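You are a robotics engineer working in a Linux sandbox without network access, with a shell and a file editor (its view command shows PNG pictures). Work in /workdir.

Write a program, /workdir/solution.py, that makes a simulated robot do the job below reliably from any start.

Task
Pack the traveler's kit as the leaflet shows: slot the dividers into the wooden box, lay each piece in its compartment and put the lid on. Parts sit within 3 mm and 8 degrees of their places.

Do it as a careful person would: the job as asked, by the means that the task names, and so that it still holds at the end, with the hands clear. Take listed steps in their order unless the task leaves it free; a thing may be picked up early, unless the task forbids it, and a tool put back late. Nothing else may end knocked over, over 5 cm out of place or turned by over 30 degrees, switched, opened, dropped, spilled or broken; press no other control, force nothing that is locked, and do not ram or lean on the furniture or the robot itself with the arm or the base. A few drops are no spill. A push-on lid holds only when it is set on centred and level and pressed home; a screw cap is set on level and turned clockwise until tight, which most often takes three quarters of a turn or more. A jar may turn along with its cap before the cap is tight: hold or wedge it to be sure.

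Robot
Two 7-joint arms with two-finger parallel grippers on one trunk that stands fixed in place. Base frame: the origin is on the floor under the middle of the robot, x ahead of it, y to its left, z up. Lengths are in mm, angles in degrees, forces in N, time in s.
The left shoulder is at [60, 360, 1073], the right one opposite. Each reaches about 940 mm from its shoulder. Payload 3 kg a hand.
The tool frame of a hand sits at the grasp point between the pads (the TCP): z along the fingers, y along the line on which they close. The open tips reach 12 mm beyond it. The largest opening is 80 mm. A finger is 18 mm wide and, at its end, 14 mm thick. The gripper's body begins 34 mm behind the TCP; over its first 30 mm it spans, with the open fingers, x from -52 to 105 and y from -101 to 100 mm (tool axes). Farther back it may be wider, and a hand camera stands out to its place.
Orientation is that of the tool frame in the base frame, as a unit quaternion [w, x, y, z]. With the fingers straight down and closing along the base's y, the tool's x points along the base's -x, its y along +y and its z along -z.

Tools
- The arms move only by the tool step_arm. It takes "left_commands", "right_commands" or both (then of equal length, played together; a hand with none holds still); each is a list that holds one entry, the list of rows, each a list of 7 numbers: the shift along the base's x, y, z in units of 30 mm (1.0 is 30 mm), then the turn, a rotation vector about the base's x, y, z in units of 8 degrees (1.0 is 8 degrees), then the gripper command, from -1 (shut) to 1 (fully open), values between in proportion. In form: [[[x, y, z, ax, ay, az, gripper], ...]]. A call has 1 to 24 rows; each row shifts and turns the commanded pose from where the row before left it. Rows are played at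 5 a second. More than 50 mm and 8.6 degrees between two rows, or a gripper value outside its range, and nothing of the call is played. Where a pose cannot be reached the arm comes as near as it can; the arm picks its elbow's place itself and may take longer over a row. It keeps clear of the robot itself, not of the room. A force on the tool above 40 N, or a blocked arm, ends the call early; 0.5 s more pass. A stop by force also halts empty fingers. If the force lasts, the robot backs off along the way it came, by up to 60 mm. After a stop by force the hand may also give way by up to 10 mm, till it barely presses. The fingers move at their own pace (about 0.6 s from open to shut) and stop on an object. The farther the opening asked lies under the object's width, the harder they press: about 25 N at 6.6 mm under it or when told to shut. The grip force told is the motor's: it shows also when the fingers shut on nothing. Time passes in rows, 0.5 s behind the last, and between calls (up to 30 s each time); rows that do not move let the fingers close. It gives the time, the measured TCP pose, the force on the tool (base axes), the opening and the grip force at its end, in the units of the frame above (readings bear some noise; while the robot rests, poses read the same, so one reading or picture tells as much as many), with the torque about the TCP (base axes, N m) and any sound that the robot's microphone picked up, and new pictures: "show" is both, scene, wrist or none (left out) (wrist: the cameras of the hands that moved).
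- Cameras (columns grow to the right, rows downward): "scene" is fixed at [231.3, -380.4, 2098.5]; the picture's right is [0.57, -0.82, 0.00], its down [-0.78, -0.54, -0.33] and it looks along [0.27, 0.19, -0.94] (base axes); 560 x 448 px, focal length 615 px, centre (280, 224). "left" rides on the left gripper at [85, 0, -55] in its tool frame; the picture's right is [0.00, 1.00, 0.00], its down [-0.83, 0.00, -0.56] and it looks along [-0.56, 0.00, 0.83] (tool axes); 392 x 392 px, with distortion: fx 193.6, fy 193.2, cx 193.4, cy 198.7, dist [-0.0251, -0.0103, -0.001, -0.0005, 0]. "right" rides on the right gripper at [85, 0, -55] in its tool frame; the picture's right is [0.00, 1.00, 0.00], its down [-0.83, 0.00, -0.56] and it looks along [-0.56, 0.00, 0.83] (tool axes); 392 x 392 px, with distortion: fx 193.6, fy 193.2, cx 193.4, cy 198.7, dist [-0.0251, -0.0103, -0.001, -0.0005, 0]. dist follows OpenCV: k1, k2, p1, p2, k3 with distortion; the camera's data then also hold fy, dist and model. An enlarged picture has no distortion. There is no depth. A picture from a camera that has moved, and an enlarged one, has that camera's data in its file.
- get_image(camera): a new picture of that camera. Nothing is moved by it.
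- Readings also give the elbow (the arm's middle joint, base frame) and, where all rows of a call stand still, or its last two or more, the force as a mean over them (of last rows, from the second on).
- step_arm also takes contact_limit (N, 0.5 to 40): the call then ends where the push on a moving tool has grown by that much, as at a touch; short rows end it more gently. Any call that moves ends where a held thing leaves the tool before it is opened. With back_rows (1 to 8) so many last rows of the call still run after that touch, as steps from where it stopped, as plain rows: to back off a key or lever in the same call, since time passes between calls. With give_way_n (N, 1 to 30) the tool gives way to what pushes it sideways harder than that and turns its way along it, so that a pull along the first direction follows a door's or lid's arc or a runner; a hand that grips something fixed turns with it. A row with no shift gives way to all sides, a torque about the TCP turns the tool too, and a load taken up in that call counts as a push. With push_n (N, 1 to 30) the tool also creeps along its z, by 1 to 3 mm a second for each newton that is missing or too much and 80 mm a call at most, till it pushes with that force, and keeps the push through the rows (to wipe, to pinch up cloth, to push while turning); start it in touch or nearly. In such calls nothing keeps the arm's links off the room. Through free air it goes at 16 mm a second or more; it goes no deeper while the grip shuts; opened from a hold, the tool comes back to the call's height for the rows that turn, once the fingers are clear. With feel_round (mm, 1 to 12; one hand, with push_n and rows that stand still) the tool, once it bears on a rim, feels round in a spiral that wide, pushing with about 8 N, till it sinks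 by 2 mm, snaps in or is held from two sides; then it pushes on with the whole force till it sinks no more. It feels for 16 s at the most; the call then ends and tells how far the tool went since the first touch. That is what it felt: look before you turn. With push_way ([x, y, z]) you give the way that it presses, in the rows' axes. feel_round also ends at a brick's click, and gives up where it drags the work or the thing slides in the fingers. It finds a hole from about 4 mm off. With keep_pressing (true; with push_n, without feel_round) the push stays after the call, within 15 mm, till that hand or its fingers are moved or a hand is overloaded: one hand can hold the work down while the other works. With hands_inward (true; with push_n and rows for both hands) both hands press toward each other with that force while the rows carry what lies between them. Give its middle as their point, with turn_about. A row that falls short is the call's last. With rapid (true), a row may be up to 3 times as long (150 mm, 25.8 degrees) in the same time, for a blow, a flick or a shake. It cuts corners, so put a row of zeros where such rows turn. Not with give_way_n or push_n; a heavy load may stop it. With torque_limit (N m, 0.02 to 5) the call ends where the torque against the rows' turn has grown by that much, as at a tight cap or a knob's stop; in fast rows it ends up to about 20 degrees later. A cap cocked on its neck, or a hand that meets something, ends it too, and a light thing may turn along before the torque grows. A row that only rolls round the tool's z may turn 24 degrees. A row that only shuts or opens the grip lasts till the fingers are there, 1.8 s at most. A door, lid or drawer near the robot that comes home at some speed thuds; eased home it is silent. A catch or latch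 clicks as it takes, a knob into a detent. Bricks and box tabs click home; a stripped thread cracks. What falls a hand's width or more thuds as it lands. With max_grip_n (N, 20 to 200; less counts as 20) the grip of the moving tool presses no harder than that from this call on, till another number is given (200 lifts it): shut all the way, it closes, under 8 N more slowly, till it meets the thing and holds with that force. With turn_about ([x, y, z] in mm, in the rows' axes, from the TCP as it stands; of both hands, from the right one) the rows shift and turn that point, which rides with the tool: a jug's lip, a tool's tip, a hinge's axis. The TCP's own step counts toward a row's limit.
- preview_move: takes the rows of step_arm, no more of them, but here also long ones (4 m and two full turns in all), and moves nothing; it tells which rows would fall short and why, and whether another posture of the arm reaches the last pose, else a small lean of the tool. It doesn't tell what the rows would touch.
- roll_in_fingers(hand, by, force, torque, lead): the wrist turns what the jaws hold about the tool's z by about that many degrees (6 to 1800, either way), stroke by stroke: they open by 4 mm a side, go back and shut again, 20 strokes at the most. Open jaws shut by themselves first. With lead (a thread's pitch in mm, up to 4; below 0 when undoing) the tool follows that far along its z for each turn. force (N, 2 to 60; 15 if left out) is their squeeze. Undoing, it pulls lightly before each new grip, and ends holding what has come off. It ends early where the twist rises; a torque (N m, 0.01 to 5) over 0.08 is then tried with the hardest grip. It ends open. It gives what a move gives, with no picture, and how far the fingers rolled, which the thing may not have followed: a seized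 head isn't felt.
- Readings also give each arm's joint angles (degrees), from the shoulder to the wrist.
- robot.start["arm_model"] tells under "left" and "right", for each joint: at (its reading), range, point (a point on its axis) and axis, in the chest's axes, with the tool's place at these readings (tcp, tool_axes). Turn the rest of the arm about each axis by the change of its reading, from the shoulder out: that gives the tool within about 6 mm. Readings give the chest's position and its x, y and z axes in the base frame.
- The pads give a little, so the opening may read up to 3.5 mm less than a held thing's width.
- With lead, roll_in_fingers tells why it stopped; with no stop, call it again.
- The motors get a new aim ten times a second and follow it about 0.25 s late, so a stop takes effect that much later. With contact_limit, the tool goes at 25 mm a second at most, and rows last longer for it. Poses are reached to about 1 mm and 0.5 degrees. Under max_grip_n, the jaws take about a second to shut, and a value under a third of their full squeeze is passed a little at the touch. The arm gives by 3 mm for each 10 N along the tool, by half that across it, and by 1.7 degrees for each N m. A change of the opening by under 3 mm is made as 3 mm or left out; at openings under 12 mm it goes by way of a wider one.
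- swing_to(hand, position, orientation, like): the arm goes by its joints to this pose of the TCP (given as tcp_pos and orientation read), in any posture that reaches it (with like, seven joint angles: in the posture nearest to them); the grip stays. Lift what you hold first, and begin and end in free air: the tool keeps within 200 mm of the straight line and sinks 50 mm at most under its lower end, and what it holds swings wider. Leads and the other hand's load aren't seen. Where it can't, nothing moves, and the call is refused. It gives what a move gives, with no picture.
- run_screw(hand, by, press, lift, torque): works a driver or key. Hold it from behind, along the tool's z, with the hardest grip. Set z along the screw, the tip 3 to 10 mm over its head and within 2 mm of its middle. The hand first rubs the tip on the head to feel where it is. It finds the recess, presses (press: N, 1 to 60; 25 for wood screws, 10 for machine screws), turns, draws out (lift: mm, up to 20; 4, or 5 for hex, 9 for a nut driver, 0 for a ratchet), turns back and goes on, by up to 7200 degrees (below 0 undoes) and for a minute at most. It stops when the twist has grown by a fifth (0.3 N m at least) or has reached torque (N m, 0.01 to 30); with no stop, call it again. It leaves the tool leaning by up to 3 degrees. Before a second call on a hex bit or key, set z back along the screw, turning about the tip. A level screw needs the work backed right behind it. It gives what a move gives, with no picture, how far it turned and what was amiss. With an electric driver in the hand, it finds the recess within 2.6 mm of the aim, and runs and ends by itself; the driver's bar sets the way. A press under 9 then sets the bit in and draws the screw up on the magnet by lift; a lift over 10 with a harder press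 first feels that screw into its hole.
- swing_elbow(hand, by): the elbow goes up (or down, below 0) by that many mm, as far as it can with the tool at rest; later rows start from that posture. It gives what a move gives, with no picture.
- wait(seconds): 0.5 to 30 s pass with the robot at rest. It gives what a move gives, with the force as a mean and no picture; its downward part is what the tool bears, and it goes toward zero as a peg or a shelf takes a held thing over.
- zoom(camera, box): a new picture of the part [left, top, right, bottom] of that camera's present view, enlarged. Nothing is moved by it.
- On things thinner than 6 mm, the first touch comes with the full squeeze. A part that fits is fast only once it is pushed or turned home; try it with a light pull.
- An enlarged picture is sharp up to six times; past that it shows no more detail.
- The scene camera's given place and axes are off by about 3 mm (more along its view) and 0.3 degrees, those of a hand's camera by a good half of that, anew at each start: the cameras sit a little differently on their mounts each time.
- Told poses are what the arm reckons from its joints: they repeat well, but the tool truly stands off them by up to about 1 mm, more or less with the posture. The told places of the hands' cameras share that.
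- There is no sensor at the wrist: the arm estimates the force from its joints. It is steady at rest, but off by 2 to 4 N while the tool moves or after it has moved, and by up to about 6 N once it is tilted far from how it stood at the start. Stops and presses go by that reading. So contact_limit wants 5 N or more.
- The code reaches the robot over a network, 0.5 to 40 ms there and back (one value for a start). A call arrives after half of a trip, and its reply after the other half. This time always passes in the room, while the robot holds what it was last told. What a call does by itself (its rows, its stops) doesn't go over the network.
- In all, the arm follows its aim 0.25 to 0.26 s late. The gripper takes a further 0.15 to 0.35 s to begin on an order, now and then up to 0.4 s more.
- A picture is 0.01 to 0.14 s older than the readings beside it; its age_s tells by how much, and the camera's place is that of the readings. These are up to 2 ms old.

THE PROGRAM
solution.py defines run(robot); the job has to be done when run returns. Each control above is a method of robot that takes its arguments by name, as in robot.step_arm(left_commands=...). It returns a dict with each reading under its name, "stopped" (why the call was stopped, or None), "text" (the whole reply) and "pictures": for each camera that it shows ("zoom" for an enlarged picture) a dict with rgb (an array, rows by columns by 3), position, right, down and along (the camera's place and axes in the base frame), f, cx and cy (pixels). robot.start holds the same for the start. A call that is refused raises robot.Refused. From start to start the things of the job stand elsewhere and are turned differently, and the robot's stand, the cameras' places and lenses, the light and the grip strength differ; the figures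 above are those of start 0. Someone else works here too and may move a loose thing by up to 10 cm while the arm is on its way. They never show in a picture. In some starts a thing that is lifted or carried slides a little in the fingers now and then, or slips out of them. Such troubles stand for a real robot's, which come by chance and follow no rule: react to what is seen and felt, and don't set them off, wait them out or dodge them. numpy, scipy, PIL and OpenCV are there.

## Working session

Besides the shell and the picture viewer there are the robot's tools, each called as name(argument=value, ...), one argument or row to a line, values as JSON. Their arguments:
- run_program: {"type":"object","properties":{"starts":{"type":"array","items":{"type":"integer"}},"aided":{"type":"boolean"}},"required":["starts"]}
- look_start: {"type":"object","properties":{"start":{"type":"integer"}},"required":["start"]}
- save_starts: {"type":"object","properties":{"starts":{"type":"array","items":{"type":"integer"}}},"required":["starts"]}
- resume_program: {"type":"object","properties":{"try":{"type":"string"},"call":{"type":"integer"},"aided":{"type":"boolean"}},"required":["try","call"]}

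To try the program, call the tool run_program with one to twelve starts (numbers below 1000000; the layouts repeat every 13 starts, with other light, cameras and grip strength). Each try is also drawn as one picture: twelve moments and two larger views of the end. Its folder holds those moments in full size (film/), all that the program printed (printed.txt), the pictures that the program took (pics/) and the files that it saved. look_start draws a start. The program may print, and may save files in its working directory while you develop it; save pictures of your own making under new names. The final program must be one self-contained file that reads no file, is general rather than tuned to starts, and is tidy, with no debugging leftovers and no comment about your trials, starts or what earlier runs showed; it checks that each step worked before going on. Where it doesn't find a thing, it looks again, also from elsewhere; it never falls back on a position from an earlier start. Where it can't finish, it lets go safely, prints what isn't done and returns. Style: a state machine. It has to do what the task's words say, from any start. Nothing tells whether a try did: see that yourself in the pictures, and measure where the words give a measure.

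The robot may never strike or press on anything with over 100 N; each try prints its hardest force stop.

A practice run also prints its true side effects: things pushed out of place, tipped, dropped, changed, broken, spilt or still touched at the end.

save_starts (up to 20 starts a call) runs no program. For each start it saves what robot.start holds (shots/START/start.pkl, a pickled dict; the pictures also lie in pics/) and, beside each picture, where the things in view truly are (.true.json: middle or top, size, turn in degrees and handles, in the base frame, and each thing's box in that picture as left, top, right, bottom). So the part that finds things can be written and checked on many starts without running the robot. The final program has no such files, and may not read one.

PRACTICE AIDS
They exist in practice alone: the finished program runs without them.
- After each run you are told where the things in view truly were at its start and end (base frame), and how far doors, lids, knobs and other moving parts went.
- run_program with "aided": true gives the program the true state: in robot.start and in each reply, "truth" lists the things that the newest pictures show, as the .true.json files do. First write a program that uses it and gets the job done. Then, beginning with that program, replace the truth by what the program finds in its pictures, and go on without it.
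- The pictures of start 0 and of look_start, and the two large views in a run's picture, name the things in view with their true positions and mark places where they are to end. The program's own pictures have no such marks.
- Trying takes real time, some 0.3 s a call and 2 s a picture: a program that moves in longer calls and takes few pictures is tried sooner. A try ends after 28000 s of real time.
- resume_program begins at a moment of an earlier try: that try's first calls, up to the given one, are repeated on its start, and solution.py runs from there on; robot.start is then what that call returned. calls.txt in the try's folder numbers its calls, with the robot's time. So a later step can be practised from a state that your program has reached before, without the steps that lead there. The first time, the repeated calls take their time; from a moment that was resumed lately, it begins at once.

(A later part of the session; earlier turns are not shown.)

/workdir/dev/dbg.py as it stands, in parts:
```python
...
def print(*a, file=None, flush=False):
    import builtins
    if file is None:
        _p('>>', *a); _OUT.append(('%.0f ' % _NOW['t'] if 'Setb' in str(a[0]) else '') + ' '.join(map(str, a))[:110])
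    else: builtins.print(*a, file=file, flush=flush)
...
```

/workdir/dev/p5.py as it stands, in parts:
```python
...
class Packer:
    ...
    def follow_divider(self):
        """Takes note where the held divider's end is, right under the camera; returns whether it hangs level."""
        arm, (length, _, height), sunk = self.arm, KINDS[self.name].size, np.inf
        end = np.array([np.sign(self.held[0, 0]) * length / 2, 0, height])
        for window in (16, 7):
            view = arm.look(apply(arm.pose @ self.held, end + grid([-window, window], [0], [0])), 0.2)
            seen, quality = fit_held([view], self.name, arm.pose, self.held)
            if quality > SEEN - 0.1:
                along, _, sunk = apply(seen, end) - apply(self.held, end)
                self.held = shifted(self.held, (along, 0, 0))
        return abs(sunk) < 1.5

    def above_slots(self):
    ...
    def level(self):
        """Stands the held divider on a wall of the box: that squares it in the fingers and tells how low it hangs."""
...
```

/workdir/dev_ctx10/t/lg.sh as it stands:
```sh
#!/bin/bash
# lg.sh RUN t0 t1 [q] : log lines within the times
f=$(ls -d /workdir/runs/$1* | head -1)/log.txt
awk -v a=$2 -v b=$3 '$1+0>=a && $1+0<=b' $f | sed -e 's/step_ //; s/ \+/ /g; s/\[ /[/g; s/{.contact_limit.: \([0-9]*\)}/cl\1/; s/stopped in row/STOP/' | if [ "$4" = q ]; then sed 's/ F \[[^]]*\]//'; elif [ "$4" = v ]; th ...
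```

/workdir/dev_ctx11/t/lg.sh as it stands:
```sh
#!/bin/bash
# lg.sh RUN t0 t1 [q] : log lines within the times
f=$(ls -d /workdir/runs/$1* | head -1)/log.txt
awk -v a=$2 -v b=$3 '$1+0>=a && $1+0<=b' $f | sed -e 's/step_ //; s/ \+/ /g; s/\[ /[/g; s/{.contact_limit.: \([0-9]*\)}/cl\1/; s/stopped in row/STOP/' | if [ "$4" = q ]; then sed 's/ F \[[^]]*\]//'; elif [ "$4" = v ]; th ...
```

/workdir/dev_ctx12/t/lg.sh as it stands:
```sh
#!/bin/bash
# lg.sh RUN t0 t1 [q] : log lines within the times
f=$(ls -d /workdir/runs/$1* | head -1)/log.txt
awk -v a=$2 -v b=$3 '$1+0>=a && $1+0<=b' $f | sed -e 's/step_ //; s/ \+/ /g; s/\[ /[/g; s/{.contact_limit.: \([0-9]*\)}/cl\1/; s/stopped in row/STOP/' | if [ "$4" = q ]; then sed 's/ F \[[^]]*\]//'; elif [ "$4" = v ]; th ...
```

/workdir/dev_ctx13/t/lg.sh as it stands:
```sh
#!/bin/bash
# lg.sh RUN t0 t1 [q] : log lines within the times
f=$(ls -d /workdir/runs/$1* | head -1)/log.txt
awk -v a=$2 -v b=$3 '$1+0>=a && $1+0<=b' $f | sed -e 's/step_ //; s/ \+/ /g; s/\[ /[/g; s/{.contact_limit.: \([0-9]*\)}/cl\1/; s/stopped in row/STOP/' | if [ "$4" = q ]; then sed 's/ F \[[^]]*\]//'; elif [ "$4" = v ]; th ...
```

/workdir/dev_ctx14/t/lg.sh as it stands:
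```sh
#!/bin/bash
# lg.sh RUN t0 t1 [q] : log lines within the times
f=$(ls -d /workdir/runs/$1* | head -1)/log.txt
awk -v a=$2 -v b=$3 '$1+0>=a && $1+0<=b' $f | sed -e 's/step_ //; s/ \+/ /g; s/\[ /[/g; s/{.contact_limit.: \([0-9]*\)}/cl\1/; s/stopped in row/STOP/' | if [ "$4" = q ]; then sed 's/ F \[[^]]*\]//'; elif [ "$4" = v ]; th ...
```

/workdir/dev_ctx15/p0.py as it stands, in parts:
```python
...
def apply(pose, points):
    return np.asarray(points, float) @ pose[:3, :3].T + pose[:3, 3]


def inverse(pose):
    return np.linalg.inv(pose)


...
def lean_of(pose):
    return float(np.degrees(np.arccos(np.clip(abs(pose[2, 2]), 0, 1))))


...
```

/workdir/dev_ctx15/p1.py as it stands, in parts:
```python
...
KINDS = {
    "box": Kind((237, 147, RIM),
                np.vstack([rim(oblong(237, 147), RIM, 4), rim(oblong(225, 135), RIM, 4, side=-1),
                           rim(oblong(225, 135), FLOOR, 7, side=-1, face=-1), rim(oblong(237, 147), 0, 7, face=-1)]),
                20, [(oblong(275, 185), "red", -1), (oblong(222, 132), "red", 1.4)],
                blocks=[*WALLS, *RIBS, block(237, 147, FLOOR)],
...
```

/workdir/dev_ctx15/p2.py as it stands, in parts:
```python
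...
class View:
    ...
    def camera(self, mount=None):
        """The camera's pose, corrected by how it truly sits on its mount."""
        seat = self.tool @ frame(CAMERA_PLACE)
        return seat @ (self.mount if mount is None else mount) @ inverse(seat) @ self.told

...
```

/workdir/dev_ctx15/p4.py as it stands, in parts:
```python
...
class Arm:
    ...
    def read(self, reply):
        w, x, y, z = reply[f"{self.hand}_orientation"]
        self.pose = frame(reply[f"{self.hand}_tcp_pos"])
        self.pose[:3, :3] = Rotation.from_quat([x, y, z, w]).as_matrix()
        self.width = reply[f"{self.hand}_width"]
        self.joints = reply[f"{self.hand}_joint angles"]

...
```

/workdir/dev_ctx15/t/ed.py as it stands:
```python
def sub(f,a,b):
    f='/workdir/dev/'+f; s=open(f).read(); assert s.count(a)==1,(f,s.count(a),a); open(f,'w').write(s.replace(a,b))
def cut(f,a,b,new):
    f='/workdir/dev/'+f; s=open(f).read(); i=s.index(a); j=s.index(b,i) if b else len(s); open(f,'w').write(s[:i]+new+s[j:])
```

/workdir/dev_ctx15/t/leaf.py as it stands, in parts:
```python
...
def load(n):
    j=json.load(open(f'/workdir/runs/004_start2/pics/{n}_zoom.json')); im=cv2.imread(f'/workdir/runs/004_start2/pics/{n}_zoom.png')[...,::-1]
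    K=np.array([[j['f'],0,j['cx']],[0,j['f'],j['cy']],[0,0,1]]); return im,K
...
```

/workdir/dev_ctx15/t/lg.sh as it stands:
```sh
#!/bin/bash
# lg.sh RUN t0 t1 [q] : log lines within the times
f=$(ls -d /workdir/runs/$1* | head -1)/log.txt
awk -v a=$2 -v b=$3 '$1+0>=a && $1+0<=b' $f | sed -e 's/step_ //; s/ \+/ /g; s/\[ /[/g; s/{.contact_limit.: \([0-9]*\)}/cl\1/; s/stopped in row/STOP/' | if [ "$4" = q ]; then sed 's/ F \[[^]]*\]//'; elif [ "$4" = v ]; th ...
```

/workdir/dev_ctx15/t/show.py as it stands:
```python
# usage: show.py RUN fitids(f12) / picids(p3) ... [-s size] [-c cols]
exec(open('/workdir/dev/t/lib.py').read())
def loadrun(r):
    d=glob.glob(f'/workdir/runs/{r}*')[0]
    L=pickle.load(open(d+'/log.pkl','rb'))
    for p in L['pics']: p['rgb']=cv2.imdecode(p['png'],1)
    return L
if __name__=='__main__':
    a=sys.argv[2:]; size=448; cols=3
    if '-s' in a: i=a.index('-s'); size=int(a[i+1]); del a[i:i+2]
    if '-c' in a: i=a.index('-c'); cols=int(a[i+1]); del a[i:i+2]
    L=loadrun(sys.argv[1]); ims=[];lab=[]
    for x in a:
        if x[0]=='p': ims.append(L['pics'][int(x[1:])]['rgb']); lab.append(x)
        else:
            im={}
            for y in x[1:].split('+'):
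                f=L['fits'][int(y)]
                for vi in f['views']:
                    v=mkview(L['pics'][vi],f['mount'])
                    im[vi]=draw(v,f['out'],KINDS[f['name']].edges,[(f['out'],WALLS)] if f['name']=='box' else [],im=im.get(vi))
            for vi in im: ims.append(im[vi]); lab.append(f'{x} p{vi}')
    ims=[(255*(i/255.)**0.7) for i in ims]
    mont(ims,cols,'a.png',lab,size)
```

```bash
cd /workdir && cat > dev/t/sunk.py <<'E'
exec(open('/workdir/dev/t/lib.py').read())
R=[]
for f in sorted(glob.glob('/workdir/runs/0[3-6]*/log.pkl')):
    try: L=pickle.load(open(f,'rb'))
    except Exception: continue
    H=[x for x in L['fits'] if x['kind']=='held' and 'divider' in x['name'] and 'tool' in x]
    for x in H[1::2]:
        l,_,h=KINDS[x['name']].size; end=np.array([np.sign(x['held'][0,0])*l/2,0,h]); seen=inverse(x['tool'])@x['out']
        e=apply(x['held'],end); d=apply(seen,end)-e
        t=L['pics'][x['views'][0]]['truth'] or []
        c=apply(x['init'],(0,0,11)); T=[u for u in t if u['name'].endswith('divider') and 'size' in u]
        T=min(T,key=lambda u:np.linalg.norm(c-u['centre'])) if T else None
        R.append((f.split('/')[3],x['name'][:4],round(x['q'],2),round(e[0],1),round(d[2],1),round(lean_of(x['tool'])),T and T['tilt'],T and round(c[2]-T['centre'][2],1)))
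s=np.array([r[4] for r in R if r[2]>0.8]); print(len(R),np.percentile(s,[0,1,5,25,50,75,95,99,100]))
for r in R:
    if r[2]<0.8 or abs(r[4])>1.2: print(r)
E
OMP_NUM_THREADS=1 python3 dev/t/sunk.py
```

```text
344 [-9.5   -6.066 -2.5   -1.7   -1.3   -0.75   0.25   5.618  7.4  ]
('030_start57', 'long', 1.0, np.float64(86.0), np.float64(-4.4), 0, 0, np.float64(-0.3))
('030_start58', 'long', 0.93, np.float64(86.0), np.float64(-3.9), 0, 0, np.float64(-0.2))
('030_start59', 'long', 0.0, np.float64(86.3), np.float64(-0.6), 0, 1, np.float64(-0.3))
('030_start59', 'firs', 1.0, np.float64(86.1), np.float64(-1.6), 0, 0, np.float64(-0.1))
('030_start59', 'seco', 1.0, np.float64(86.0), np.float64(-1.5), 0, 0, np.float64(-0.5))
('031_start60', 'long', 1.0, np.float64(86.4), np.float64(-1.9), 0, 0, np.float64(-0.4))
('031_start60', 'firs', 1.0, np.float64(86.4), np.float64(-1.9), 0, 0, np.float64(0.3))
('031_start60', 'seco', 1.0, np.float64(86.5), np.float64(-2.3), 0, 1, np.float64(-0.1))
('031_start61', 'long', 1.0, np.float64(85.9), np.float64(-1.9), 0, 0, np.float64(-0.2))
('031_start61', 'firs', 1.0, np.float64(85.5), np.float64(-1.9), 0, 0, np.float64(-0.4))
('031_start61', 'seco', 1.0, np.float64(85.4), np.float64(-2.0), 0, 0, np.float64(0.3))
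('031_start63', 'long', 1.0, np.float64(84.4), np.float64(-2.2), 6, 1, np.float64(0.4))
('031_start63', 'firs', 1.0, np.float64(84.9), np.float64(-1.9), 0, 0, np.float64(0.2))
('031_start63', 'seco', 1.0, np.float64(84.9), np.float64(-1.7), 0, 0, np.float64(-0.2))
('031_start65', 'firs', 1.0, np.float64(86.5), np.float64(-1.5), 0, 0, np.float64(-0.2))
('031_start66', 'long', 1.0, np.float64(86.1), np.float64(-1.3), 0, 0, np.float64(0.9))
('031_start66', 'firs', 1.0, np.float64(85.5), np.float64(-1.6), 0, 1, np.float64(-0.5))
('031_start66', 'seco', 1.0, np.float64(85.9), np.float64(-2.1), 0, 0, np.float64(-0.1))
('031_start67', 'seco', 0.0, np.float64(85.6), np.float64(-0.7), 0, 0, np.float64(-0.8))
('032_start66', 'long', 1.0, np.float64(85.9), np.float64(-1.3), 0, 1, np.float64(0.3))
('032_start66', 'firs', 1.0, np.float64(85.6), np.float64(-1.4), 0, 0, np.float64(-0.7))
('032_start66', 'seco', 1.0, np.float64(86.2), np.float64(-1.5), 0, 0, np.float64(-0.5))
('032_start73', 'long', 0.83, np.float64(85.5), np.float64(-1.8), 0, 1, np.float64(0.0))
('032_start73', 'firs', 1.0, np.float64(86.7), np.float64(-1.4), 0, 0, np.float64(-0.3))
('032_start74', 'long', 1.0, np.float64(85.8), np.float64(-1.5), 0, 0, np.float64(0.5))
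('032_start74', 'seco', 1.0, np.float64(85.4), np.float64(-1.7), 0, 0, np.float64(-0.4))
('037_start105', 'long', 1.0, np.float64(85.5), np.float64(-1.7), 0, 0, np.float64(-0.2))
('037_start105', 'firs', 1.0, np.float64(85.4), np.float64(-2.4), 0, 0, np.float64(-0.7))
('037_start105', 'seco', 1.0, np.float64(85.9), np.float64(-1.9), 0, 0, np.float64(-0.1))
('037_start79', 'long', 0.93, np.float64(85.9), np.float64(-1.7), 0, 0, np.float64(-0.1))
('037_start92', 'long', 1.0, np.float64(86.6), np.float64(-1.5), 0, 0, np.float64(-0.1))
('037_start92', 'firs', 1.0, np.float64(85.9), np.float64(-1.7), 0, 0, np.float64(0.0))
('038_start105', 'long', 1.0, np.float64(85.6), np.float64(-1.6), 0, 1, np.float64(-0.1))
('038_start105', 'firs', 1.0, np.float64(85.6), np.float64(-1.8), 0, 0, np.float64(0.1))
('038_start105', 'seco', 1.0, np.float64(86.1), np.float64(-2.2), 0, 0, np.float64(-0.2))
('039_start105', 'long', 1.0, np.float64(86.0), np.float64(-1.8), 0, 0, np.float64(-0.4))
('039_start105', 'firs', 1.0, np.float64(85.6), np.float64(-1.8), 0, 0, np.float64(-0.3))
('039_start105', 'seco', 1.0, np.float64(86.0), np.float64(-1.6), 0, 0, np.float64(-0.0))
('039_start118', 'seco', 1.0, np.float64(85.7), np.float64(-1.4), 0, 0, np.float64(0.0))
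('041_start79', 'long', 0.88, np.float64(85.0), np.float64(-4.6), 0, 4, np.float64(4.4))
('041_start79', 'long', 0.94, np.float64(85.4), np.float64(-2.4), 0, 1, np.float64(1.1))
('041_start79', 'firs', 0.93, np.float64(85.8), np.float64(-1.9), 0, 0, np.float64(0.2))
('041_start79', 'seco', 0.93, np.float64(85.7), np.float64(-1.6), 0, 0, np.float64(-0.3))
('041_start92', 'long', 1.0, np.float64(85.5), np.float64(-1.5), 0, 0, np.float64(0.5))
('041_start92', 'firs', 1.0, np.float64(85.6), np.float64(-1.6), 0, 0, np.float64(-0.4))
('041_start92', 'seco', 0.5, np.float64(85.9), np.float64(-1.7), 0, 1, np.float64(-0.3))
('042_start130', 'firs', 0.94, np.float64(85.9), np.float64(-1.5), 0, 0, np.float64(0.4))
('042_start134', 'long', 0.61, np.float64(86.7), np.float64(-5.8), 0, 1, np.float64(-0.6))
('042_start134', 'long', 0.5, np.float64(86.7), np.float64(-6.5), 0, 0, np.float64(-0.4))
('042_start134', 'long', 0.58, np.float64(86.8), np.float64(-6.0), 0, 0, np.float64(-0.8))
('042_start134', 'long', 0.53, np.float64(85.9), np.float64(-5.9), 0, 0, np.float64(-0.2))
('042_start134', 'long', 0.86, np.float64(86.0), np.float64(-1.3), 0, 2, np.float64(2.6))
('042_start134', 'long', 0.5, np.float64(85.9), np.float64(-5.5), 0, 0, np.float64(-0.2))
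('042_start134', 'long', 0.83, np.float64(85.9), np.float64(-4.8), 0, 0, np.float64(-0.1))
('042_start134', 'long', 0.57, np.float64(85.9), np.float64(-5.4), 0, 0, np.float64(-0.3))
('042_start134', 'long', 0.57, np.float64(85.3), np.float64(-5.8), 0, 0, np.float64(-0.1))
('042_start134', 'long', 0.53, np.float64(85.3), np.float64(-5.8), 0, 0, np.float64(-0.0))
('042_start135', 'firs', 1.0, np.float64(85.7), np.float64(-1.8), 0, 0, np.float64(-0.0))
('044_start131', 'long', 0.0, np.float64(85.9), np.float64(0.1), 0, 0, np.float64(0.3))
('044_start134', 'long', 1.0, np.float64(87.3), np.float64(-2.0), 0, 0, np.float64(0.2))
('044_start134', 'firs', 1.0, np.float64(87.7), np.float64(1.7), 0, 3, np.float64(2.7))
('044_start134', 'firs', 1.0, np.float64(87.5), np.float64(-4.8), 1, 1, np.float64(-0.3))
('044_start134', 'seco', 0.77, np.float64(85.3), np.float64(-5.4), 0, 0, np.float64(-0.1))
('044_start135', 'long', 1.0, np.float64(86.1), np.float64(-1.7), 6, 0, np.float64(0.2))
('044_start135', 'firs', 1.0, np.float64(83.9), np.float64(-1.4), 12, 0, np.float64(-0.4))
('044_start135', 'seco', 1.0, np.float64(86.6), np.float64(-2.5), 6, 0, np.float64(0.2))
('046_start133', 'firs', 1.0, np.float64(86.2), np.float64(5.6), 0, 3, np.float64(3.1))
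('046_start133', 'firs', 1.0, np.float64(86.1), np.float64(-1.4), 0, 0, np.float64(0.3))
('049_start138', 'firs', 1.0, np.float64(86.4), np.float64(-1.3), 0, 0, np.float64(-0.4))
('049_start139', 'long', 0.0, np.float64(84.0), np.float64(-1.6), 0, 0, np.float64(0.6))
('049_start139', 'firs', 1.0, np.float64(84.9), np.float64(-1.6), 0, 0, np.float64(-0.3))
('049_start139', 'seco', 1.0, np.float64(85.2), np.float64(-1.4), 0, 0, np.float64(-0.3))
('049_start141', 'long', 0.0, np.float64(84.9), np.float64(-1.3), 6, 0, np.float64(-0.6))
('053_start137', 'long', 0.0, np.float64(86.2), np.float64(-2.0), 0, 0, np.float64(-0.2))
('053_start137', 'firs', 1.0, np.float64(85.4), np.float64(-1.7), 0, 1, np.float64(-0.0))
('053_start137', 'seco', 0.93, np.float64(86.0), np.float64(-1.5), 0, 0, np.float64(0.4))
('053_start143', 'long', 1.0, np.float64(85.4), np.float64(-2.9), 0, 0, np.float64(-0.1))
('053_start143', 'firs', 1.0, np.float64(85.1), np.float64(-1.6), 0, 0, np.float64(-0.3))
('053_start143', 'seco', 1.0, np.float64(85.4), np.float64(-2.5), 0, 0, np.float64(0.3))
('053_start157', 'long', 0.0, np.float64(86.0), np.float64(-0.6), 0, 0, np.float64(-0.1))
('053_start164', 'long', 0.0, np.float64(85.9), np.float64(-1.1), 0, 0, np.float64(-0.1))
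('053_start164', 'firs', 1.0, np.float64(86.4), np.float64(-1.4), 0, 0, np.float64(-0.1))
('053_start164', 'seco', 1.0, np.float64(86.4), np.float64(4.1), 0, 3, np.float64(2.9))
('053_start164', 'seco', 0.0, np.float64(86.4), np.float64(-1.3), 0, 0, np.float64(0.4))
('053_start167', 'long', 1.0, np.float64(85.6), np.float64(-2.5), 6, 1, np.float64(-0.1))
('053_start167', 'seco', 1.0, np.float64(85.4), np.float64(-3.3), 0, 1, np.float64(-0.6))
('053_start191', 'long', 1.0, np.float64(84.8), np.float64(-1.9), 0, 0, np.float64(-0.5))
('053_start191', 'firs', 1.0, np.float64(85.8), np.float64(-2.1), 0, 1, np.float64(-0.3))
('053_start191', 'seco', 1.0, np.float64(85.7), np.float64(-2.5), 0, 0, np.float64(-0.8))
('053_start193', 'long', 1.0, np.float64(86.1), np.float64(-2.1), 6, 0, np.float64(0.4))
('053_start193', 'firs', 0.93, np.float64(86.4), np.float64(-2.3), 0, 0, np.float64(-0.3))
('053_start193', 'seco', 1.0, np.float64(86.5), np.float64(-1.7), 0, 0, np.float64(-0.2))
('053_start212', 'long', 1.0, np.float64(86.0), np.float64(-1.8), 0, 1, np.float64(0.7))
('053_start212', 'firs', 1.0, np.float64(85.9), np.float64(-1.7), 0, 0, np.float64(0.2))
('053_start212', 'seco', 1.0, np.float64(85.5), np.float64(-1.9), 0, 0, np.float64(-0.6))
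('054_start137', 'long', 0.93, np.float64(86.5), np.float64(-1.7), 0, 0, np.float64(-0.4))
('054_start137', 'firs', 0.93, np.float64(86.0), np.float64(-1.8), 0, 0, np.float64(-0.1))
('054_start137', 'seco', 0.93, np.float64(86.0), np.float64(-1.7), 0, 1, np.float64(-0.2))
('054_start180', 'long', 1.0, np.float64(85.2), np.float64(-1.7), 6, 0, np.float64(0.0))
('054_start180', 'firs', 1.0, np.float64(86.2), np.float64(-1.4), 0, 0, np.float64(0.5))
('054_start180', 'seco', 1.0, np.float64(85.9), np.float64(-1.3), 0, 0, np.float64(-0.3))
('054_start193', 'long', 1.0, np.float64(82.3), np.float64(-2.6), 18, 0, np.float64(-0.6))
('054_start193', 'firs', 0.0, np.float64(86.4), np.float64(-2.2), 0, 0, np.float64(-0.3))
('054_start193', 'seco', 0.93, np.float64(86.2), np.float64(-2.0), 0, 0, np.float64(-0.5))
('054_start45', 'long', 0.94, np.float64(86.0), np.float64(-2.3), 0, 0, np.float64(-0.1))
('054_start45', 'firs', 0.65, np.float64(85.5), np.float64(-3.2), 0, 0, np.float64(-0.2))
('054_start45', 'seco', 0.93, np.float64(86.0), np.float64(-6.0), 0, 0, np.float64(-0.2))
('054_start66', 'long', 1.0, np.float64(86.0), np.float64(-1.7), 1, 0, np.float64(0.5))
('054_start66', 'firs', 1.0, np.float64(85.5), np.float64(-1.6), 0, 0, np.float64(0.3))
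('054_start66', 'seco', 1.0, np.float64(85.8), np.float64(-1.5), 0, 0, np.float64(0.7))
('054_start72', 'long', 0.0, np.float64(85.5), np.float64(-1.2), 0, 0, np.float64(0.1))
('061_start144', 'firs', 0.0, np.float64(84.9), np.float64(-0.6), 0, 0, np.float64(0.7))
('061_start149', 'long', 1.0, np.float64(84.7), np.float64(-9.5), 0, 0, np.float64(-0.2))
('061_start149', 'firs', 1.0, np.float64(85.1), np.float64(-7.1), 0, 0, np.float64(-0.0))
('061_start149', 'seco', 1.0, np.float64(85.1), np.float64(-7.4), 0, 0, np.float64(-0.4))
('061_start187', 'long', 1.0, np.float64(85.9), np.float64(-1.6), 0, 1, np.float64(-0.4))
('061_start187', 'firs', 1.0, np.float64(85.6), np.float64(-1.8), 0, 0, np.float64(-0.1))
('061_start187', 'seco', 1.0, np.float64(86.1), np.float64(-2.0), 0, 0, np.float64(-0.7))
('061_start205', 'firs', 1.0, np.float64(85.8), np.float64(-1.4), 0, 0, np.float64(-0.4))
('061_start205', 'seco', 1.0, np.float64(85.4), np.float64(-1.4), 0, 0, np.float64(-0.5))
('061_start206', 'long', 0.0, np.float64(85.6), np.float64(-1.8), 6, 1, np.float64(-0.0))
('061_start213', 'long', 1.0, np.float64(90.1), np.float64(7.4), 6, 2, np.float64(12.0))
('061_start213', 'long', 1.0, np.float64(90.4), np.float64(5.9), 6, 3, np.float64(11.0))
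('061_start213', 'long', 1.0, np.float64(90.5), np.float64(5.3), 6, 3, np.float64(11.2))
('061_start213', 'firs', 1.0, np.float64(85.6), np.float64(-1.3), 0, 0, np.float64(-0.1))
('061_start213', 'seco', 1.0, np.float64(86.1), np.float64(2.9), 0, 2, np.float64(2.0))
('061_start301', 'long', 0.0, np.float64(86.5), np.float64(-0.9), 0, 1, np.float64(-0.2))
('061_start301', 'seco', 1.0, np.float64(85.8), np.float64(4.6), 0, 2, np.float64(2.5))
('061_start302', 'firs', 1.0, np.float64(85.4), np.float64(1.9), 0, 2, np.float64(1.6))
('062_start144', 'firs', 0.0, np.float64(85.5), np.float64(-0.6), 0, 0, np.float64(0.5))
('062_start304', 'firs', 0.0, np.float64(85.4), np.float64(-1.1), 0, 0, np.float64(-0.2))
('062_start306', 'firs', 0.94, np.float64(85.1), np.float64(-2.2), 0, 0, np.float64(-0.6))
('062_start306', 'seco', 1.0, np.float64(86.1), np.float64(-1.6), 0, 0, np.float64(-0.1))
('062_start307', 'long', 1.0, np.float64(85.8), np.float64(-1.3), 0, 0, np.float64(0.1))
('062_start307', 'seco', 1.0, np.float64(85.5), np.float64(-1.8), 0, 0, np.float64(0.4))
('063_start213', 'firs', 0.93, np.float64(85.6), np.float64(-1.5), 0, 0, np.float64(-0.2))
('063_start213', 'firs', 0.86, np.float64(85.7), np.float64(-1.7), 0, 0, np.float64(0.4))
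('063_start213', 'firs', 0.94, np.float64(86.2), np.float64(7.4), 0, 4, np.float64(3.4))
('063_start213', 'firs', 0.0, np.float64(86.7), np.float64(-1.5), 0, 1, np.float64(-0.5))
('063_start213', 'firs', 0.86, np.float64(86.8), np.float64(-1.3), 0, 0, np.float64(0.5))
('063_start308', 'long', 0.18, np.float64(85.5), np.float64(-1.8), 6, 0, np.float64(0.6))
('063_start308', 'long', 0.09, np.float64(85.0), np.float64(-2.0), 6, 0, np.float64(0.3))
('063_start308', 'long', 0.07, np.float64(84.9), np.float64(-2.2), 6, 0, np.float64(0.2))
('063_start308', 'long', 0.1, np.float64(85.0), np.float64(-1.6), 6, 0, np.float64(0.5))
('063_start308', 'long', 0.09, np.float64(85.4), np.float64(-2.2), 6, 0, np.float64(0.0))
('063_start308', 'long', 0.0, np.float64(85.9), np.float64(-1.7), 6, 1, np.float64(-0.3))
('063_start308', 'long', 0.14, np.float64(85.6), np.float64(-2.3), 6, 0, np.float64(-0.2))
('063_start308', 'long', 0.15, np.float64(85.2), np.float64(-1.6), 6, 0, np.float64(-0.1))
('063_start308', 'long', 0.06, np.float64(85.2), np.float64(-2.1), 6, 0, np.float64(-0.1))
('063_start308', 'long', 0.15, np.float64(85.5), np.float64(-2.0), 6, 0, np.float64(-0.1))
('063_start308', 'long', 0.0, np.float64(85.8), np.float64(-1.6), 6, 0, np.float64(-0.1))
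('063_start308', 'long', 0.12, np.float64(85.9), np.float64(-1.3), 6, 0, np.float64(0.2))
('063_start309', 'firs', 0.0, np.float64(86.0), np.float64(-1.3), 0, 0, np.float64(0.5))
('063_start309', 'firs', 0.0, np.float64(87.8), np.float64(-4.6), 0, 16, np.float64(-17.9))
('063_start309', 'seco', 1.0, np.float64(85.3), np.float64(-1.3), 6, 0, np.float64(0.5))
('063_start310', 'long', 1.0, np.float64(84.7), np.float64(-1.6), 6, 0, np.float64(0.5))
('063_start310', 'firs', 1.0, np.float64(85.5), np.float64(-1.9), 0, 0, np.float64(0.2))
('063_start310', 'firs', 0.0, np.float64(85.8), np.float64(-1.6), 0, 0, np.float64(-0.2))
('063_start310', 'seco', 1.0, np.float64(84.6), np.float64(2.9), 0, 2, np.float64(2.6))
('063_start310', 'seco', 1.0, np.float64(84.7), np.float64(-1.7), 0, 0, np.float64(-0.1))
('063_start311', 'long', 1.0, np.float64(86.2), np.float64(-1.3), 6, 0, np.float64(-0.2))
('063_start311', 'firs', 1.0, np.float64(86.1), np.float64(3.3), 0, 2, np.float64(2.1))
('063_start311', 'firs', 1.0, np.float64(86.0), np.float64(-1.6), 0, 0, np.float64(-0.1))
('063_start311', 'firs', 1.0, np.float64(86.0), np.float64(-2.2), 0, 1, np.float64(-0.0))
('063_start311', 'firs', 1.0, np.float64(86.0), np.float64(-1.5), 0, 0, np.float64(0.5))
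('063_start311', 'firs', 1.0, np.float64(86.1), np.float64(-1.9), 0, 1, np.float64(-0.0))
('063_start311', 'firs', 1.0, np.float64(86.2), np.float64(-1.6), 0, 0, np.float64(0.3))
('063_start311', 'firs', 1.0, np.float64(86.4), np.float64(4.3), 0, 3, np.float64(2.4))
('063_start311', 'firs', 1.0, np.float64(86.5), np.float64(-1.4), 0, 0, np.float64(-0.2))
('063_start311', 'firs', 1.0, np.float64(86.5), np.float64(-1.3), 0, 0, np.float64(-0.3))
('063_start312', 'long', 1.0, np.float64(85.7), np.float64(-1.6), 0, 0, np.float64(-0.4))
('063_start312', 'long', 1.0, np.float64(85.8), np.float64(-1.5), 0, 0, np.float64(-0.0))
('063_start312', 'firs', 1.0, np.float64(85.6), np.float64(-1.4), 0, 0, np.float64(-0.0))
('063_start312', 'firs', 1.0, np.float64(88.9), np.float64(-2.2), 0, 0, np.float64(-0.2))
('063_start312', 'seco', 1.0, np.float64(86.0), np.float64(-1.8), 0, 0, np.float64(0.4))
('063_start312', 'seco', 1.0, np.float64(86.7), np.float64(-2.1), 0, 1, np.float64(-0.5))
('063_start312', 'seco', 1.0, np.float64(86.7), np.float64(-2.3), 0, 1, np.float64(-0.2))
('063_start312', 'seco', 1.0, np.float64(86.6), np.float64(-2.3), 0, 0, np.float64(-0.2))
('063_start312', 'seco', 1.0, np.float64(87.2), np.float64(-2.5), 1, 1, np.float64(-0.7))
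('064_start213', 'seco', 0.5, np.float64(85.8), np.float64(-0.7), 0, 0, np.float64(-0.1))
('064_start308', 'firs', 1.0, np.float64(85.3), np.float64(-1.4), 0, 0, np.float64(0.0))
('064_start308', 'seco', 1.0, np.float64(86.2), np.float64(-1.3), 0, 0, np.float64(0.0))
('064_start308', 'seco', 1.0, np.float64(88.7), np.float64(-1.4), 0, 0, np.float64(-0.2))
('064_start309', 'long', 0.5, np.float64(92.0), np.float64(-0.6), 12, 0, np.float64(1.4))
('064_start309', 'long', 0.56, np.float64(94.2), np.float64(-2.0), 12, 1, np.float64(0.5))
('064_start309', 'long', 0.5, np.float64(94.4), np.float64(-2.9), 12, 2, np.float64(2.5))
('064_start309', 'long', 0.6, np.float64(95.3), np.float64(-1.6), 12, 0, np.float64(0.4))
('064_start309', 'long', 1.0, np.float64(87.3), np.float64(-2.0), 11, 0, np.float64(-0.4))
('064_start309', 'long', 1.0, np.float64(87.3), np.float64(-1.7), 12, 0, np.float64(0.4))
('064_start309', 'long', 1.0, np.float64(87.2), np.float64(-1.6), 12, 0, np.float64(0.1))
('064_start309', 'long', 0.0, np.float64(87.1), np.float64(-1.6), 12, 0, np.float64(0.2))
('064_start309', 'long', 1.0, np.float64(87.9), np.float64(-1.8), 12, 0, np.float64(0.7))
('064_start310', 'long', 0.96, np.float64(87.7), np.float64(-1.5), 6, 0, np.float64(-0.1))
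('064_start310', 'long', 0.96, np.float64(87.8), np.float64(-1.5), 6, 0, np.float64(-0.7))
('064_start310', 'long', 0.96, np.float64(87.7), np.float64(-1.5), 6, 0, np.float64(-0.0))
('064_start310', 'firs', 1.0, np.float64(85.4), np.float64(-1.7), 0, 0, np.float64(-0.4))
('064_start310', 'firs', 1.0, np.float64(85.3), np.float64(-1.7), 0, 0, np.float64(0.5))
('064_start310', 'firs', 1.0, np.float64(88.7), np.float64(-1.3), 0, 1, np.float64(0.2))
('064_start311', 'long', 1.0, np.float64(87.6), np.float64(-2.3), 12, 2, np.float64(1.5))
('064_start311', 'seco', 1.0, np.float64(90.2), np.float64(-1.3), 0, 0, np.float64(-0.2))
('064_start312', 'long', 1.0, np.float64(85.9), np.float64(-1.3), 0, 0, np.float64(-0.1))
('064_start312', 'long', 1.0, np.float64(89.0), np.float64(-1.4), 0, 0, np.float64(0.2))
('064_start312', 'firs', 1.0, np.float64(86.2), np.float64(-1.7), 0, 0, np.float64(-0.5))
('064_start312', 'firs', 1.0, np.float64(88.1), np.float64(-2.0), 0, 0, np.float64(0.2))
('064_start312', 'firs', 1.0, np.float64(88.1), np.float64(-1.8), 0, 0, np.float64(0.4))
('064_start312', 'firs', 1.0, np.float64(88.1), np.float64(-1.7), 0, 0, np.float64(-0.1))
('064_start312', 'firs', 1.0, np.float64(88.1), np.float64(-1.9), 0, 0, np.float64(-0.1))
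('064_start312', 'firs', 1.0, np.float64(88.9), np.float64(-1.8), 0, 0, np.float64(0.2))
('064_start312', 'firs', 1.0, np.float64(88.9), np.float64(-1.8), 0, 0, np.float64(0.3))
('064_start312', 'firs', 1.0, np.float64(88.9), np.float64(-2.0), 0, 0, np.float64(0.4))
('064_start312', 'firs', 1.0, np.float64(88.9), np.float64(-1.7), 0, 0, np.float64(-0.2))
```

```bash
cd /workdir && W=150 dev/t/lg.sh 064_start310 440 1040 q | grep -v "fit.* box\|swing" | grep "SETB\|STATE\|held\|cl[0-9]\|short divider" | head -70
```

```text
 440.1 STATE choose first short divider
 440.1 STATE verify_divider first short divider
 445.0 fit128 first short divider v[60] q0.99 [760.5 -187.9 745. ] 178.8/0.0 moved [0. -0.1 0. ] 0.2 err [0.5 0.1 0. ] -0.2 tilt 0
 445.0 off first short divider [0. -0.1 0. ] 0.2 lean 0.0
 445.0 STATE choose first short divider
 451.2 sign second short divider 0.0
 451.2 ident129 second short divider v[61] q0.96 [569.1 120.1 744. ] 90.9/0.0 moved [0.2 -0.6 0. ] 0.0 err [0.1 0.1 0. ] 179.9 tilt 0
 451.2 STATE plan_packing second short divider
 451.2 STATE fetch second short divider
 456.5 fit130 second short divider v[62] q0.97 [568.4 120.1 744. ] 90.9/0.0 moved [0. 0.7 0. ] 0.0 err [-0.6 0.1 0. ] 179.9 tilt 0
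 459.4 #325 r n6 [568.2, 139.4, 766.9] yaw 91.0 lean 0.0 w 16.0 q [48, 53, -5, 84, 5, 43, -49, -139] cl10 
 461.9 STATE level second short divider
 463.9 #329 r n12 [587.6, 102.4, 831.7] yaw 82.2 lean 0.1 w 0.0 q [46, 44, -6, 90, 6, 46, -44, -164] STOP 3 (right hand): the held thing left the tool
 463.9 SETBACK the held thing slipped out of the fingers
 463.9 >> Setback: the held thing slipped out of the fingers.
 463.9 STATE recover second short divider
 468.0 STATE survey second short divider
 494.9 rummage145 second short divider v[66, 67] q0.63 [572.6 113.7 754.2] 85.9/87.4 moved [28.3 16.4 14.2] 3.7 err [-0.3 0.5 0.7] 179.9 tilt 90
 494.9 honed146 second short divider v[66, 67] q0.63 [572.6 113.7 754.3] -94.1/87.1 moved [0. -0.1 -0. ] 180.0 err [-0.3 0.5 0.8] -0.1 tilt 90
 522.3 honed147 second short divider v[68, 69] q0.48 [540.3 88.7 768.8] -91.1/26.5 moved [27.2 16. 29.7] -6.3 err [-26.5 -26.3 25.6] 2.9 tilt 90
 522.3 STATE choose second short divider
 533.1 sign second short divider 0.0
 533.1 ident148 second short divider v[70] q0.26 [538.9 92.3 768.4] 90.8/26.5 moved [3.5 1.6 0. ] 2.1 err [-27.9 -22.7 25.3] -175.2 tilt 90
 533.1 SETBACK the second short divider is not where it was
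 533.1 >> Setback: the second short divider is not where it was.
 533.1 STATE recover second short divider
 534.6 STATE survey second short divider
 559.5 rummage163 second short divider v[74, 75] q0.64 [572.6 113.6 754.2] -94.1/89.4 moved [28.2 16.4 14.2] -176.3 err [-0.4 0.4 1.3] -0.1 tilt 90
 559.5 honed164 second short divider v[74, 75] q0.63 [572.6 113.6 754.8] 85.9/87.6 moved [0. 0.6 -0. ] 179.9 err [-0.4 0.4 1.4] 179.9 tilt 90
 584.8 honed165 second short divider v[76, 77] q0.50 [551.1 115.2 759.6] -92.8/69.9 moved [-0.1 5.1 21.6] 7.1 err [-21.2 1.3 2.8] 1.2 tilt 90
 584.8 STATE choose second short divider
 595.4 fit166 second short divider v[78] q0.04 [549.6 114.8 759.1] -95.0/69.6 moved [0.4 -0. 1.5] -0.0 err [-22.7 1.3 2.2] -1.0 tilt 90
 595.4 SETBACK the second short divider is not where it was
 595.4 >> Setback: the second short divider is not where it was.
 595.4 STATE recover second short divider
 596.9 STATE survey second short divider
 622.0 rummage180 second short divider v[82, 83] q0.64 [572.8 113.7 753.8] -94.1/89.9 moved [28.4 16.2 13.8] -176.3 err [-0.2 0.5 0.8] -0.1 tilt 90
 622.0 honed181 second short divider v[82, 83] q0.63 [572.8 113.7 754.3] 85.9/87.0 moved [-0. 0.5 0. ] -180.0 err [-0.2 0.5 0.8] 179.9 tilt 90
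 647.0 honed182 second short divider v[84, 85] q0.49 [540.4 88.2 769.6] -91.1/27.5 moved [27.8 15.8 30.5] -6.3 err [-26.6 -26.7 26.4] 2.9 tilt 90
 647.0 STATE choose second short divider
 657.6 sign second short divider 0.0
 657.6 ident183 second short divider v[86] q0.11 [539.2 89.1 769.1] 90.8/27.5 moved [0.8 1.3 0. ] 2.1 err [-27.8 -25.8 25.9] -175.2 tilt 90
 657.6 SETBACK the second short divider is not where it was
 657.6 >> Setback: the second short divider is not where it was.
 657.6 STATE recover second short divider
 659.1 STATE survey second short divider
 685.3 rummage196 second short divider v[90, 91] q0.61 [572.7 113.5 754.8] -94.1/89.4 moved [28.2 16.2 14.8] -176.3 err [-0.2 0.3 1.9] -0.1 tilt 90
 685.3 honed197 second short divider v[90, 91] q0.60 [572.8 113.5 755.4] -94.1/87.5 moved [0. 0.6 -0. ] -0.2 err [-0.2 0.3 2. ] -0.1 tilt 90
 708.1 honed198 second short divider v[92, 93] q0.42 [546.2 77.6 746.9] 88.9/17.0 moved [37.7 -8.2 23.7] 173.8 err [-18.8 -37.4 4.4] -177.1 tilt 90
 744.9 rummage213 second short divider v[98, 99] q0.66 [572.9 113.6 754.1] -94.1/89.4 moved [28.2 16.1 14.1] -176.3 err [-0.1 0.4 1.2] -0.1 tilt 90
 744.9 honed214 second short divider v[98, 99] q0.65 [572.9 113.6 754.7] 85.9/87.5 moved [0. 0.6 0. ] 179.9 err [-0.1 0.4 1.3] 179.9 tilt 90
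 768.8 honed215 second short divider v[100, 101] q0.48 [574.1 113.3 756.3] -94.1/31.0 moved [0.2 2.2 -1.2] -0.1 err [17.8 -1.1 -6.1] -0.1 tilt 90
 768.8 STATE choose second short divider
 779.3 fit216 second short divider v[102] q0.35 [574.2 115.4 756.5] -94.1/31.0 moved [-2.1 0. -0.2] -0.0 err [17.8 1. -6. ] -0.1 tilt 90
 779.3 STATE plan_packing second short divider
 785.8 STATE fetch second short divider
 793.0 fit217 second short divider v[103] q0.41 [573.8 115.5 757.1] -94.2/31.0 moved [-0. 0. -0.7] -0.0 err [17.5 1.1 -5.4] -0.2 tilt 90
 796.1 #509 l n6 [575.4, 47.2, 758.7] yaw -94.0 lean 0.3 w 31.1 q [30, 39, 2, 113, -2, 28, -62, 228] cl10 
 796.1 SETBACK the fingers met something on their way down to the second short divider
 796.1 >> Setback: the fingers met something on their way down to the second short divider.
 796.1 STATE recover second short divider
 799.3 STATE survey second short divider
 834.0 rummage231 second short divider v[107, 108] q0.61 [572.4 113.9 753.8] 85.9/87.8 moved [28.5 16.6 13.8] 3.7 err [0.5 0.7 0.4] 179.9 tilt 90
 834.0 honed232 second short divider v[107, 108] q0.61 [572.4 113.9 753.9] -94.1/87.4 moved [-0. -0.1 -0. ] 180.0 err [0.5 0.7 0.4] -0.1 tilt 90
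 857.8 honed233 second short divider v[109, 110] q0.47 [540.3 88.9 768.9] -91.1/27.0 moved [27.2 16.5 29.6] -6.0 err [-25.6 -26.1 25.7] 2.9 tilt 90
 857.8 STATE choose second short divider
 868.4 sign second short divider 0.0
 868.4 ident234 second short divider v[111] q0.07 [539.3 89.3 768.4] 90.8/27.0 moved [0.4 1.1 0. ] 2.1 err [-26.6 -25.6 25.2] -175.2 tilt 90
 868.4 SETBACK the second short divider is not where it was
 868.4 >> Setback: the second short divider is not where it was.
```

```bash
cd /workdir && python3 - <<'E'
exec(open('/workdir/dev/t/ed.py').read())
sub('p5.py','''        """Takes note where the held divider's end is, right under the camera; returns whether it hangs level."""
        arm, (length, _, height), sunk = self.arm, KINDS[self.name].size, np.inf
''','''        """Takes note where the held divider's end is, right under the camera. False if it has sunk or is gone."""
        arm, (length, _, height), sunk = self.arm, KINDS[self.name].size, None
''')
sub('p5.py','''        return abs(sunk) < 1.5
''','''        return self.rounds > 2 if sunk is None else sunk < 1.5
''')
E
python3 dev/t/show.py 064_start310 f146 f147 p68 p69 -s 500 -c 3; cat dev/t/rum2.py dev/t/rumv5.py dev/t/rumset.py
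```

```text
# benchmark of the search for a fallen divider: rum2.py [cases] [variant file]
exec(open('/workdir/dev/t/lib.py').read())
import multiprocessing as mp
C=pickle.load(open('/workdir/dev/t/rumset.pkl','rb'))
def views_of(c): return [mkview(dict(p,rgb=cv2.imdecode(p['png'],1)),c['mount']) for p in c['pics']]
def error(c,p):
    n=c['name']; m=apply(p,(0,0,11)); t=min(c['truth'],key=lambda t:np.linalg.norm(m-t['centre']))
    d=m-t['centre']; h=heading(t['yaw']); tilt=np.degrees(np.arccos(p[2,2]))
    return np.array([d@h,np.cross(h,d)[2],d[2],wrap(yaw_of(p)-t['yaw'],180),tilt-t['tilt']]),t
def good(e): return abs(e[0])<7 and abs(e[1])<3 and abs(e[2])<3 and abs(e[3])<3 and abs(e[4])<8
def solve(c,vs,start):
    n=c['name']; others={k:p for k,p in c['poses'].items() if k!=n}; S=c['screens']
    tries=rummage(vs,n,start,c['ground'].astype(np.float32),S)
    return best_of([(p,(q-accounted_for(vs,n,p,others))*wooden(vs,n,p,S)) for p,q in tries],vs,n,S)
def passes(c,vs):
    r=[solve(c,vs[:2],c['start'])]
    if len(vs)==4: r.append(solve(c,vs[2:],laid_on(TABLE,r[0][0])))
    return r
if len(sys.argv)>2: exec(open(sys.argv[2]).read())
def job(i):
    c=C[i]; t0=time.process_time(); R=passes(c,views_of(c)); s=f"{i:2} {c['run']} {c['name'][:4]}"; G=[]
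    for p,q in R:
        e,t=error(c,p); G.append(good(e)); s+=f" | q{q:.2f} {e.round().astype(int)}{'' if G[-1] else ' X'}"
    return s+f" tilt {t['tilt']} z{t['centre'][2]:.0f}",G,time.process_time()-t0,[q for p,q in R]
if __name__=='__main__':
    with mp.Pool(2) as P: R=P.map(job,eval(sys.argv[1]) or range(len(C)),1)
    for r in R:
        if not all(r[1]) or min(r[3])<0.5: print(r[0])
    print('ok',[f"{sum(r[1][k] for r in R if len(r[1])>k)}/{sum(len(r[1])>k for r in R)}" for k in range(max(len(r[1]) for r in R))],'cpu',round(np.mean([r[2] for r in R]),1))
def passes(c,vs):
    n=c['name']; S=c['screens']; ground=c['ground'].astype(np.float32); start=c['start']; w=vs[:2]; z=vs[2:]
    O={k:p for k,p in c['poses'].items() if k!=n}
    tries=rated(rummage(w,n,start,ground,S),w,n,O,S)
    tries=sorted(tries+honed(tries,w,n,O,S),key=lambda t:-t[1])
    return [tries[0]]+([honed(tries,z,n,O,S)[0]] if z else [])
# collects the logged searches for fallen dividers into dev/t/rumset.pkl
exec(open('/workdir/dev/t/show.py').read().split("\nif __name__")[0])
TN.update({'first short divider':'short divider','second short divider':'short divider'})
out=[]
for d in sorted(glob.glob('/workdir/runs/0[3-9]*')):
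    if not glob.glob(d+'/log.pkl'): continue
    r=d.split('/')[-1]; L=pickle.load(open(d+'/log.pkl','rb'))
    R=[f for f in L.get('rum',[]) if 'divider' in f['name'] and 'poses' in f and 'screens' in f]
    if not R: continue
    L=loadrun(r); cast=table_cast([mkview(p) for p in L['pics'][:3]]); seen=[]
    for i,f in enumerate(R):
        if i and R[i-1]['views'][-1]+1==f['views'][0] and R[i-1]['name']==f['name']: continue
        nxt=R[i+1] if i+1<len(R) and R[i+1]['views'][0]==f['views'][-1]+1 and R[i+1]['name']==f['name'] else None
        T=[t for t in L['pics'][f['views'][-1]]['truth'] or [] if t['name']==TN[f['name']] and 'size' in t]
        if not T: continue
        key=(f['name'],np.array([t['centre'] for t in T]).mean(0))
        if any(k[0]==key[0] and np.linalg.norm(k[1]-key[1])<3 for k in seen): continue
        seen.append(key)
        pics=[{k:v for k,v in dict(L['pics'][v],cast=cast).items() if k not in('rgb','truth')} for v in f['views']+(nxt['views'] if nxt else [])]
        out.append(dict(run=r[:3]+'/'+r.split('start')[1],name=f['name'],pics=pics,mount=f['mount'],start=f['start'],poses=f['poses'],ground=f['ground'],screens=f['screens'],truth=T))
pickle.dump(out,open('/workdir/dev/t/rumset.pkl','wb')); print(len(out),sum(len(c['pics'])==4 for c in out)); print(out[-1]['truth'])
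```

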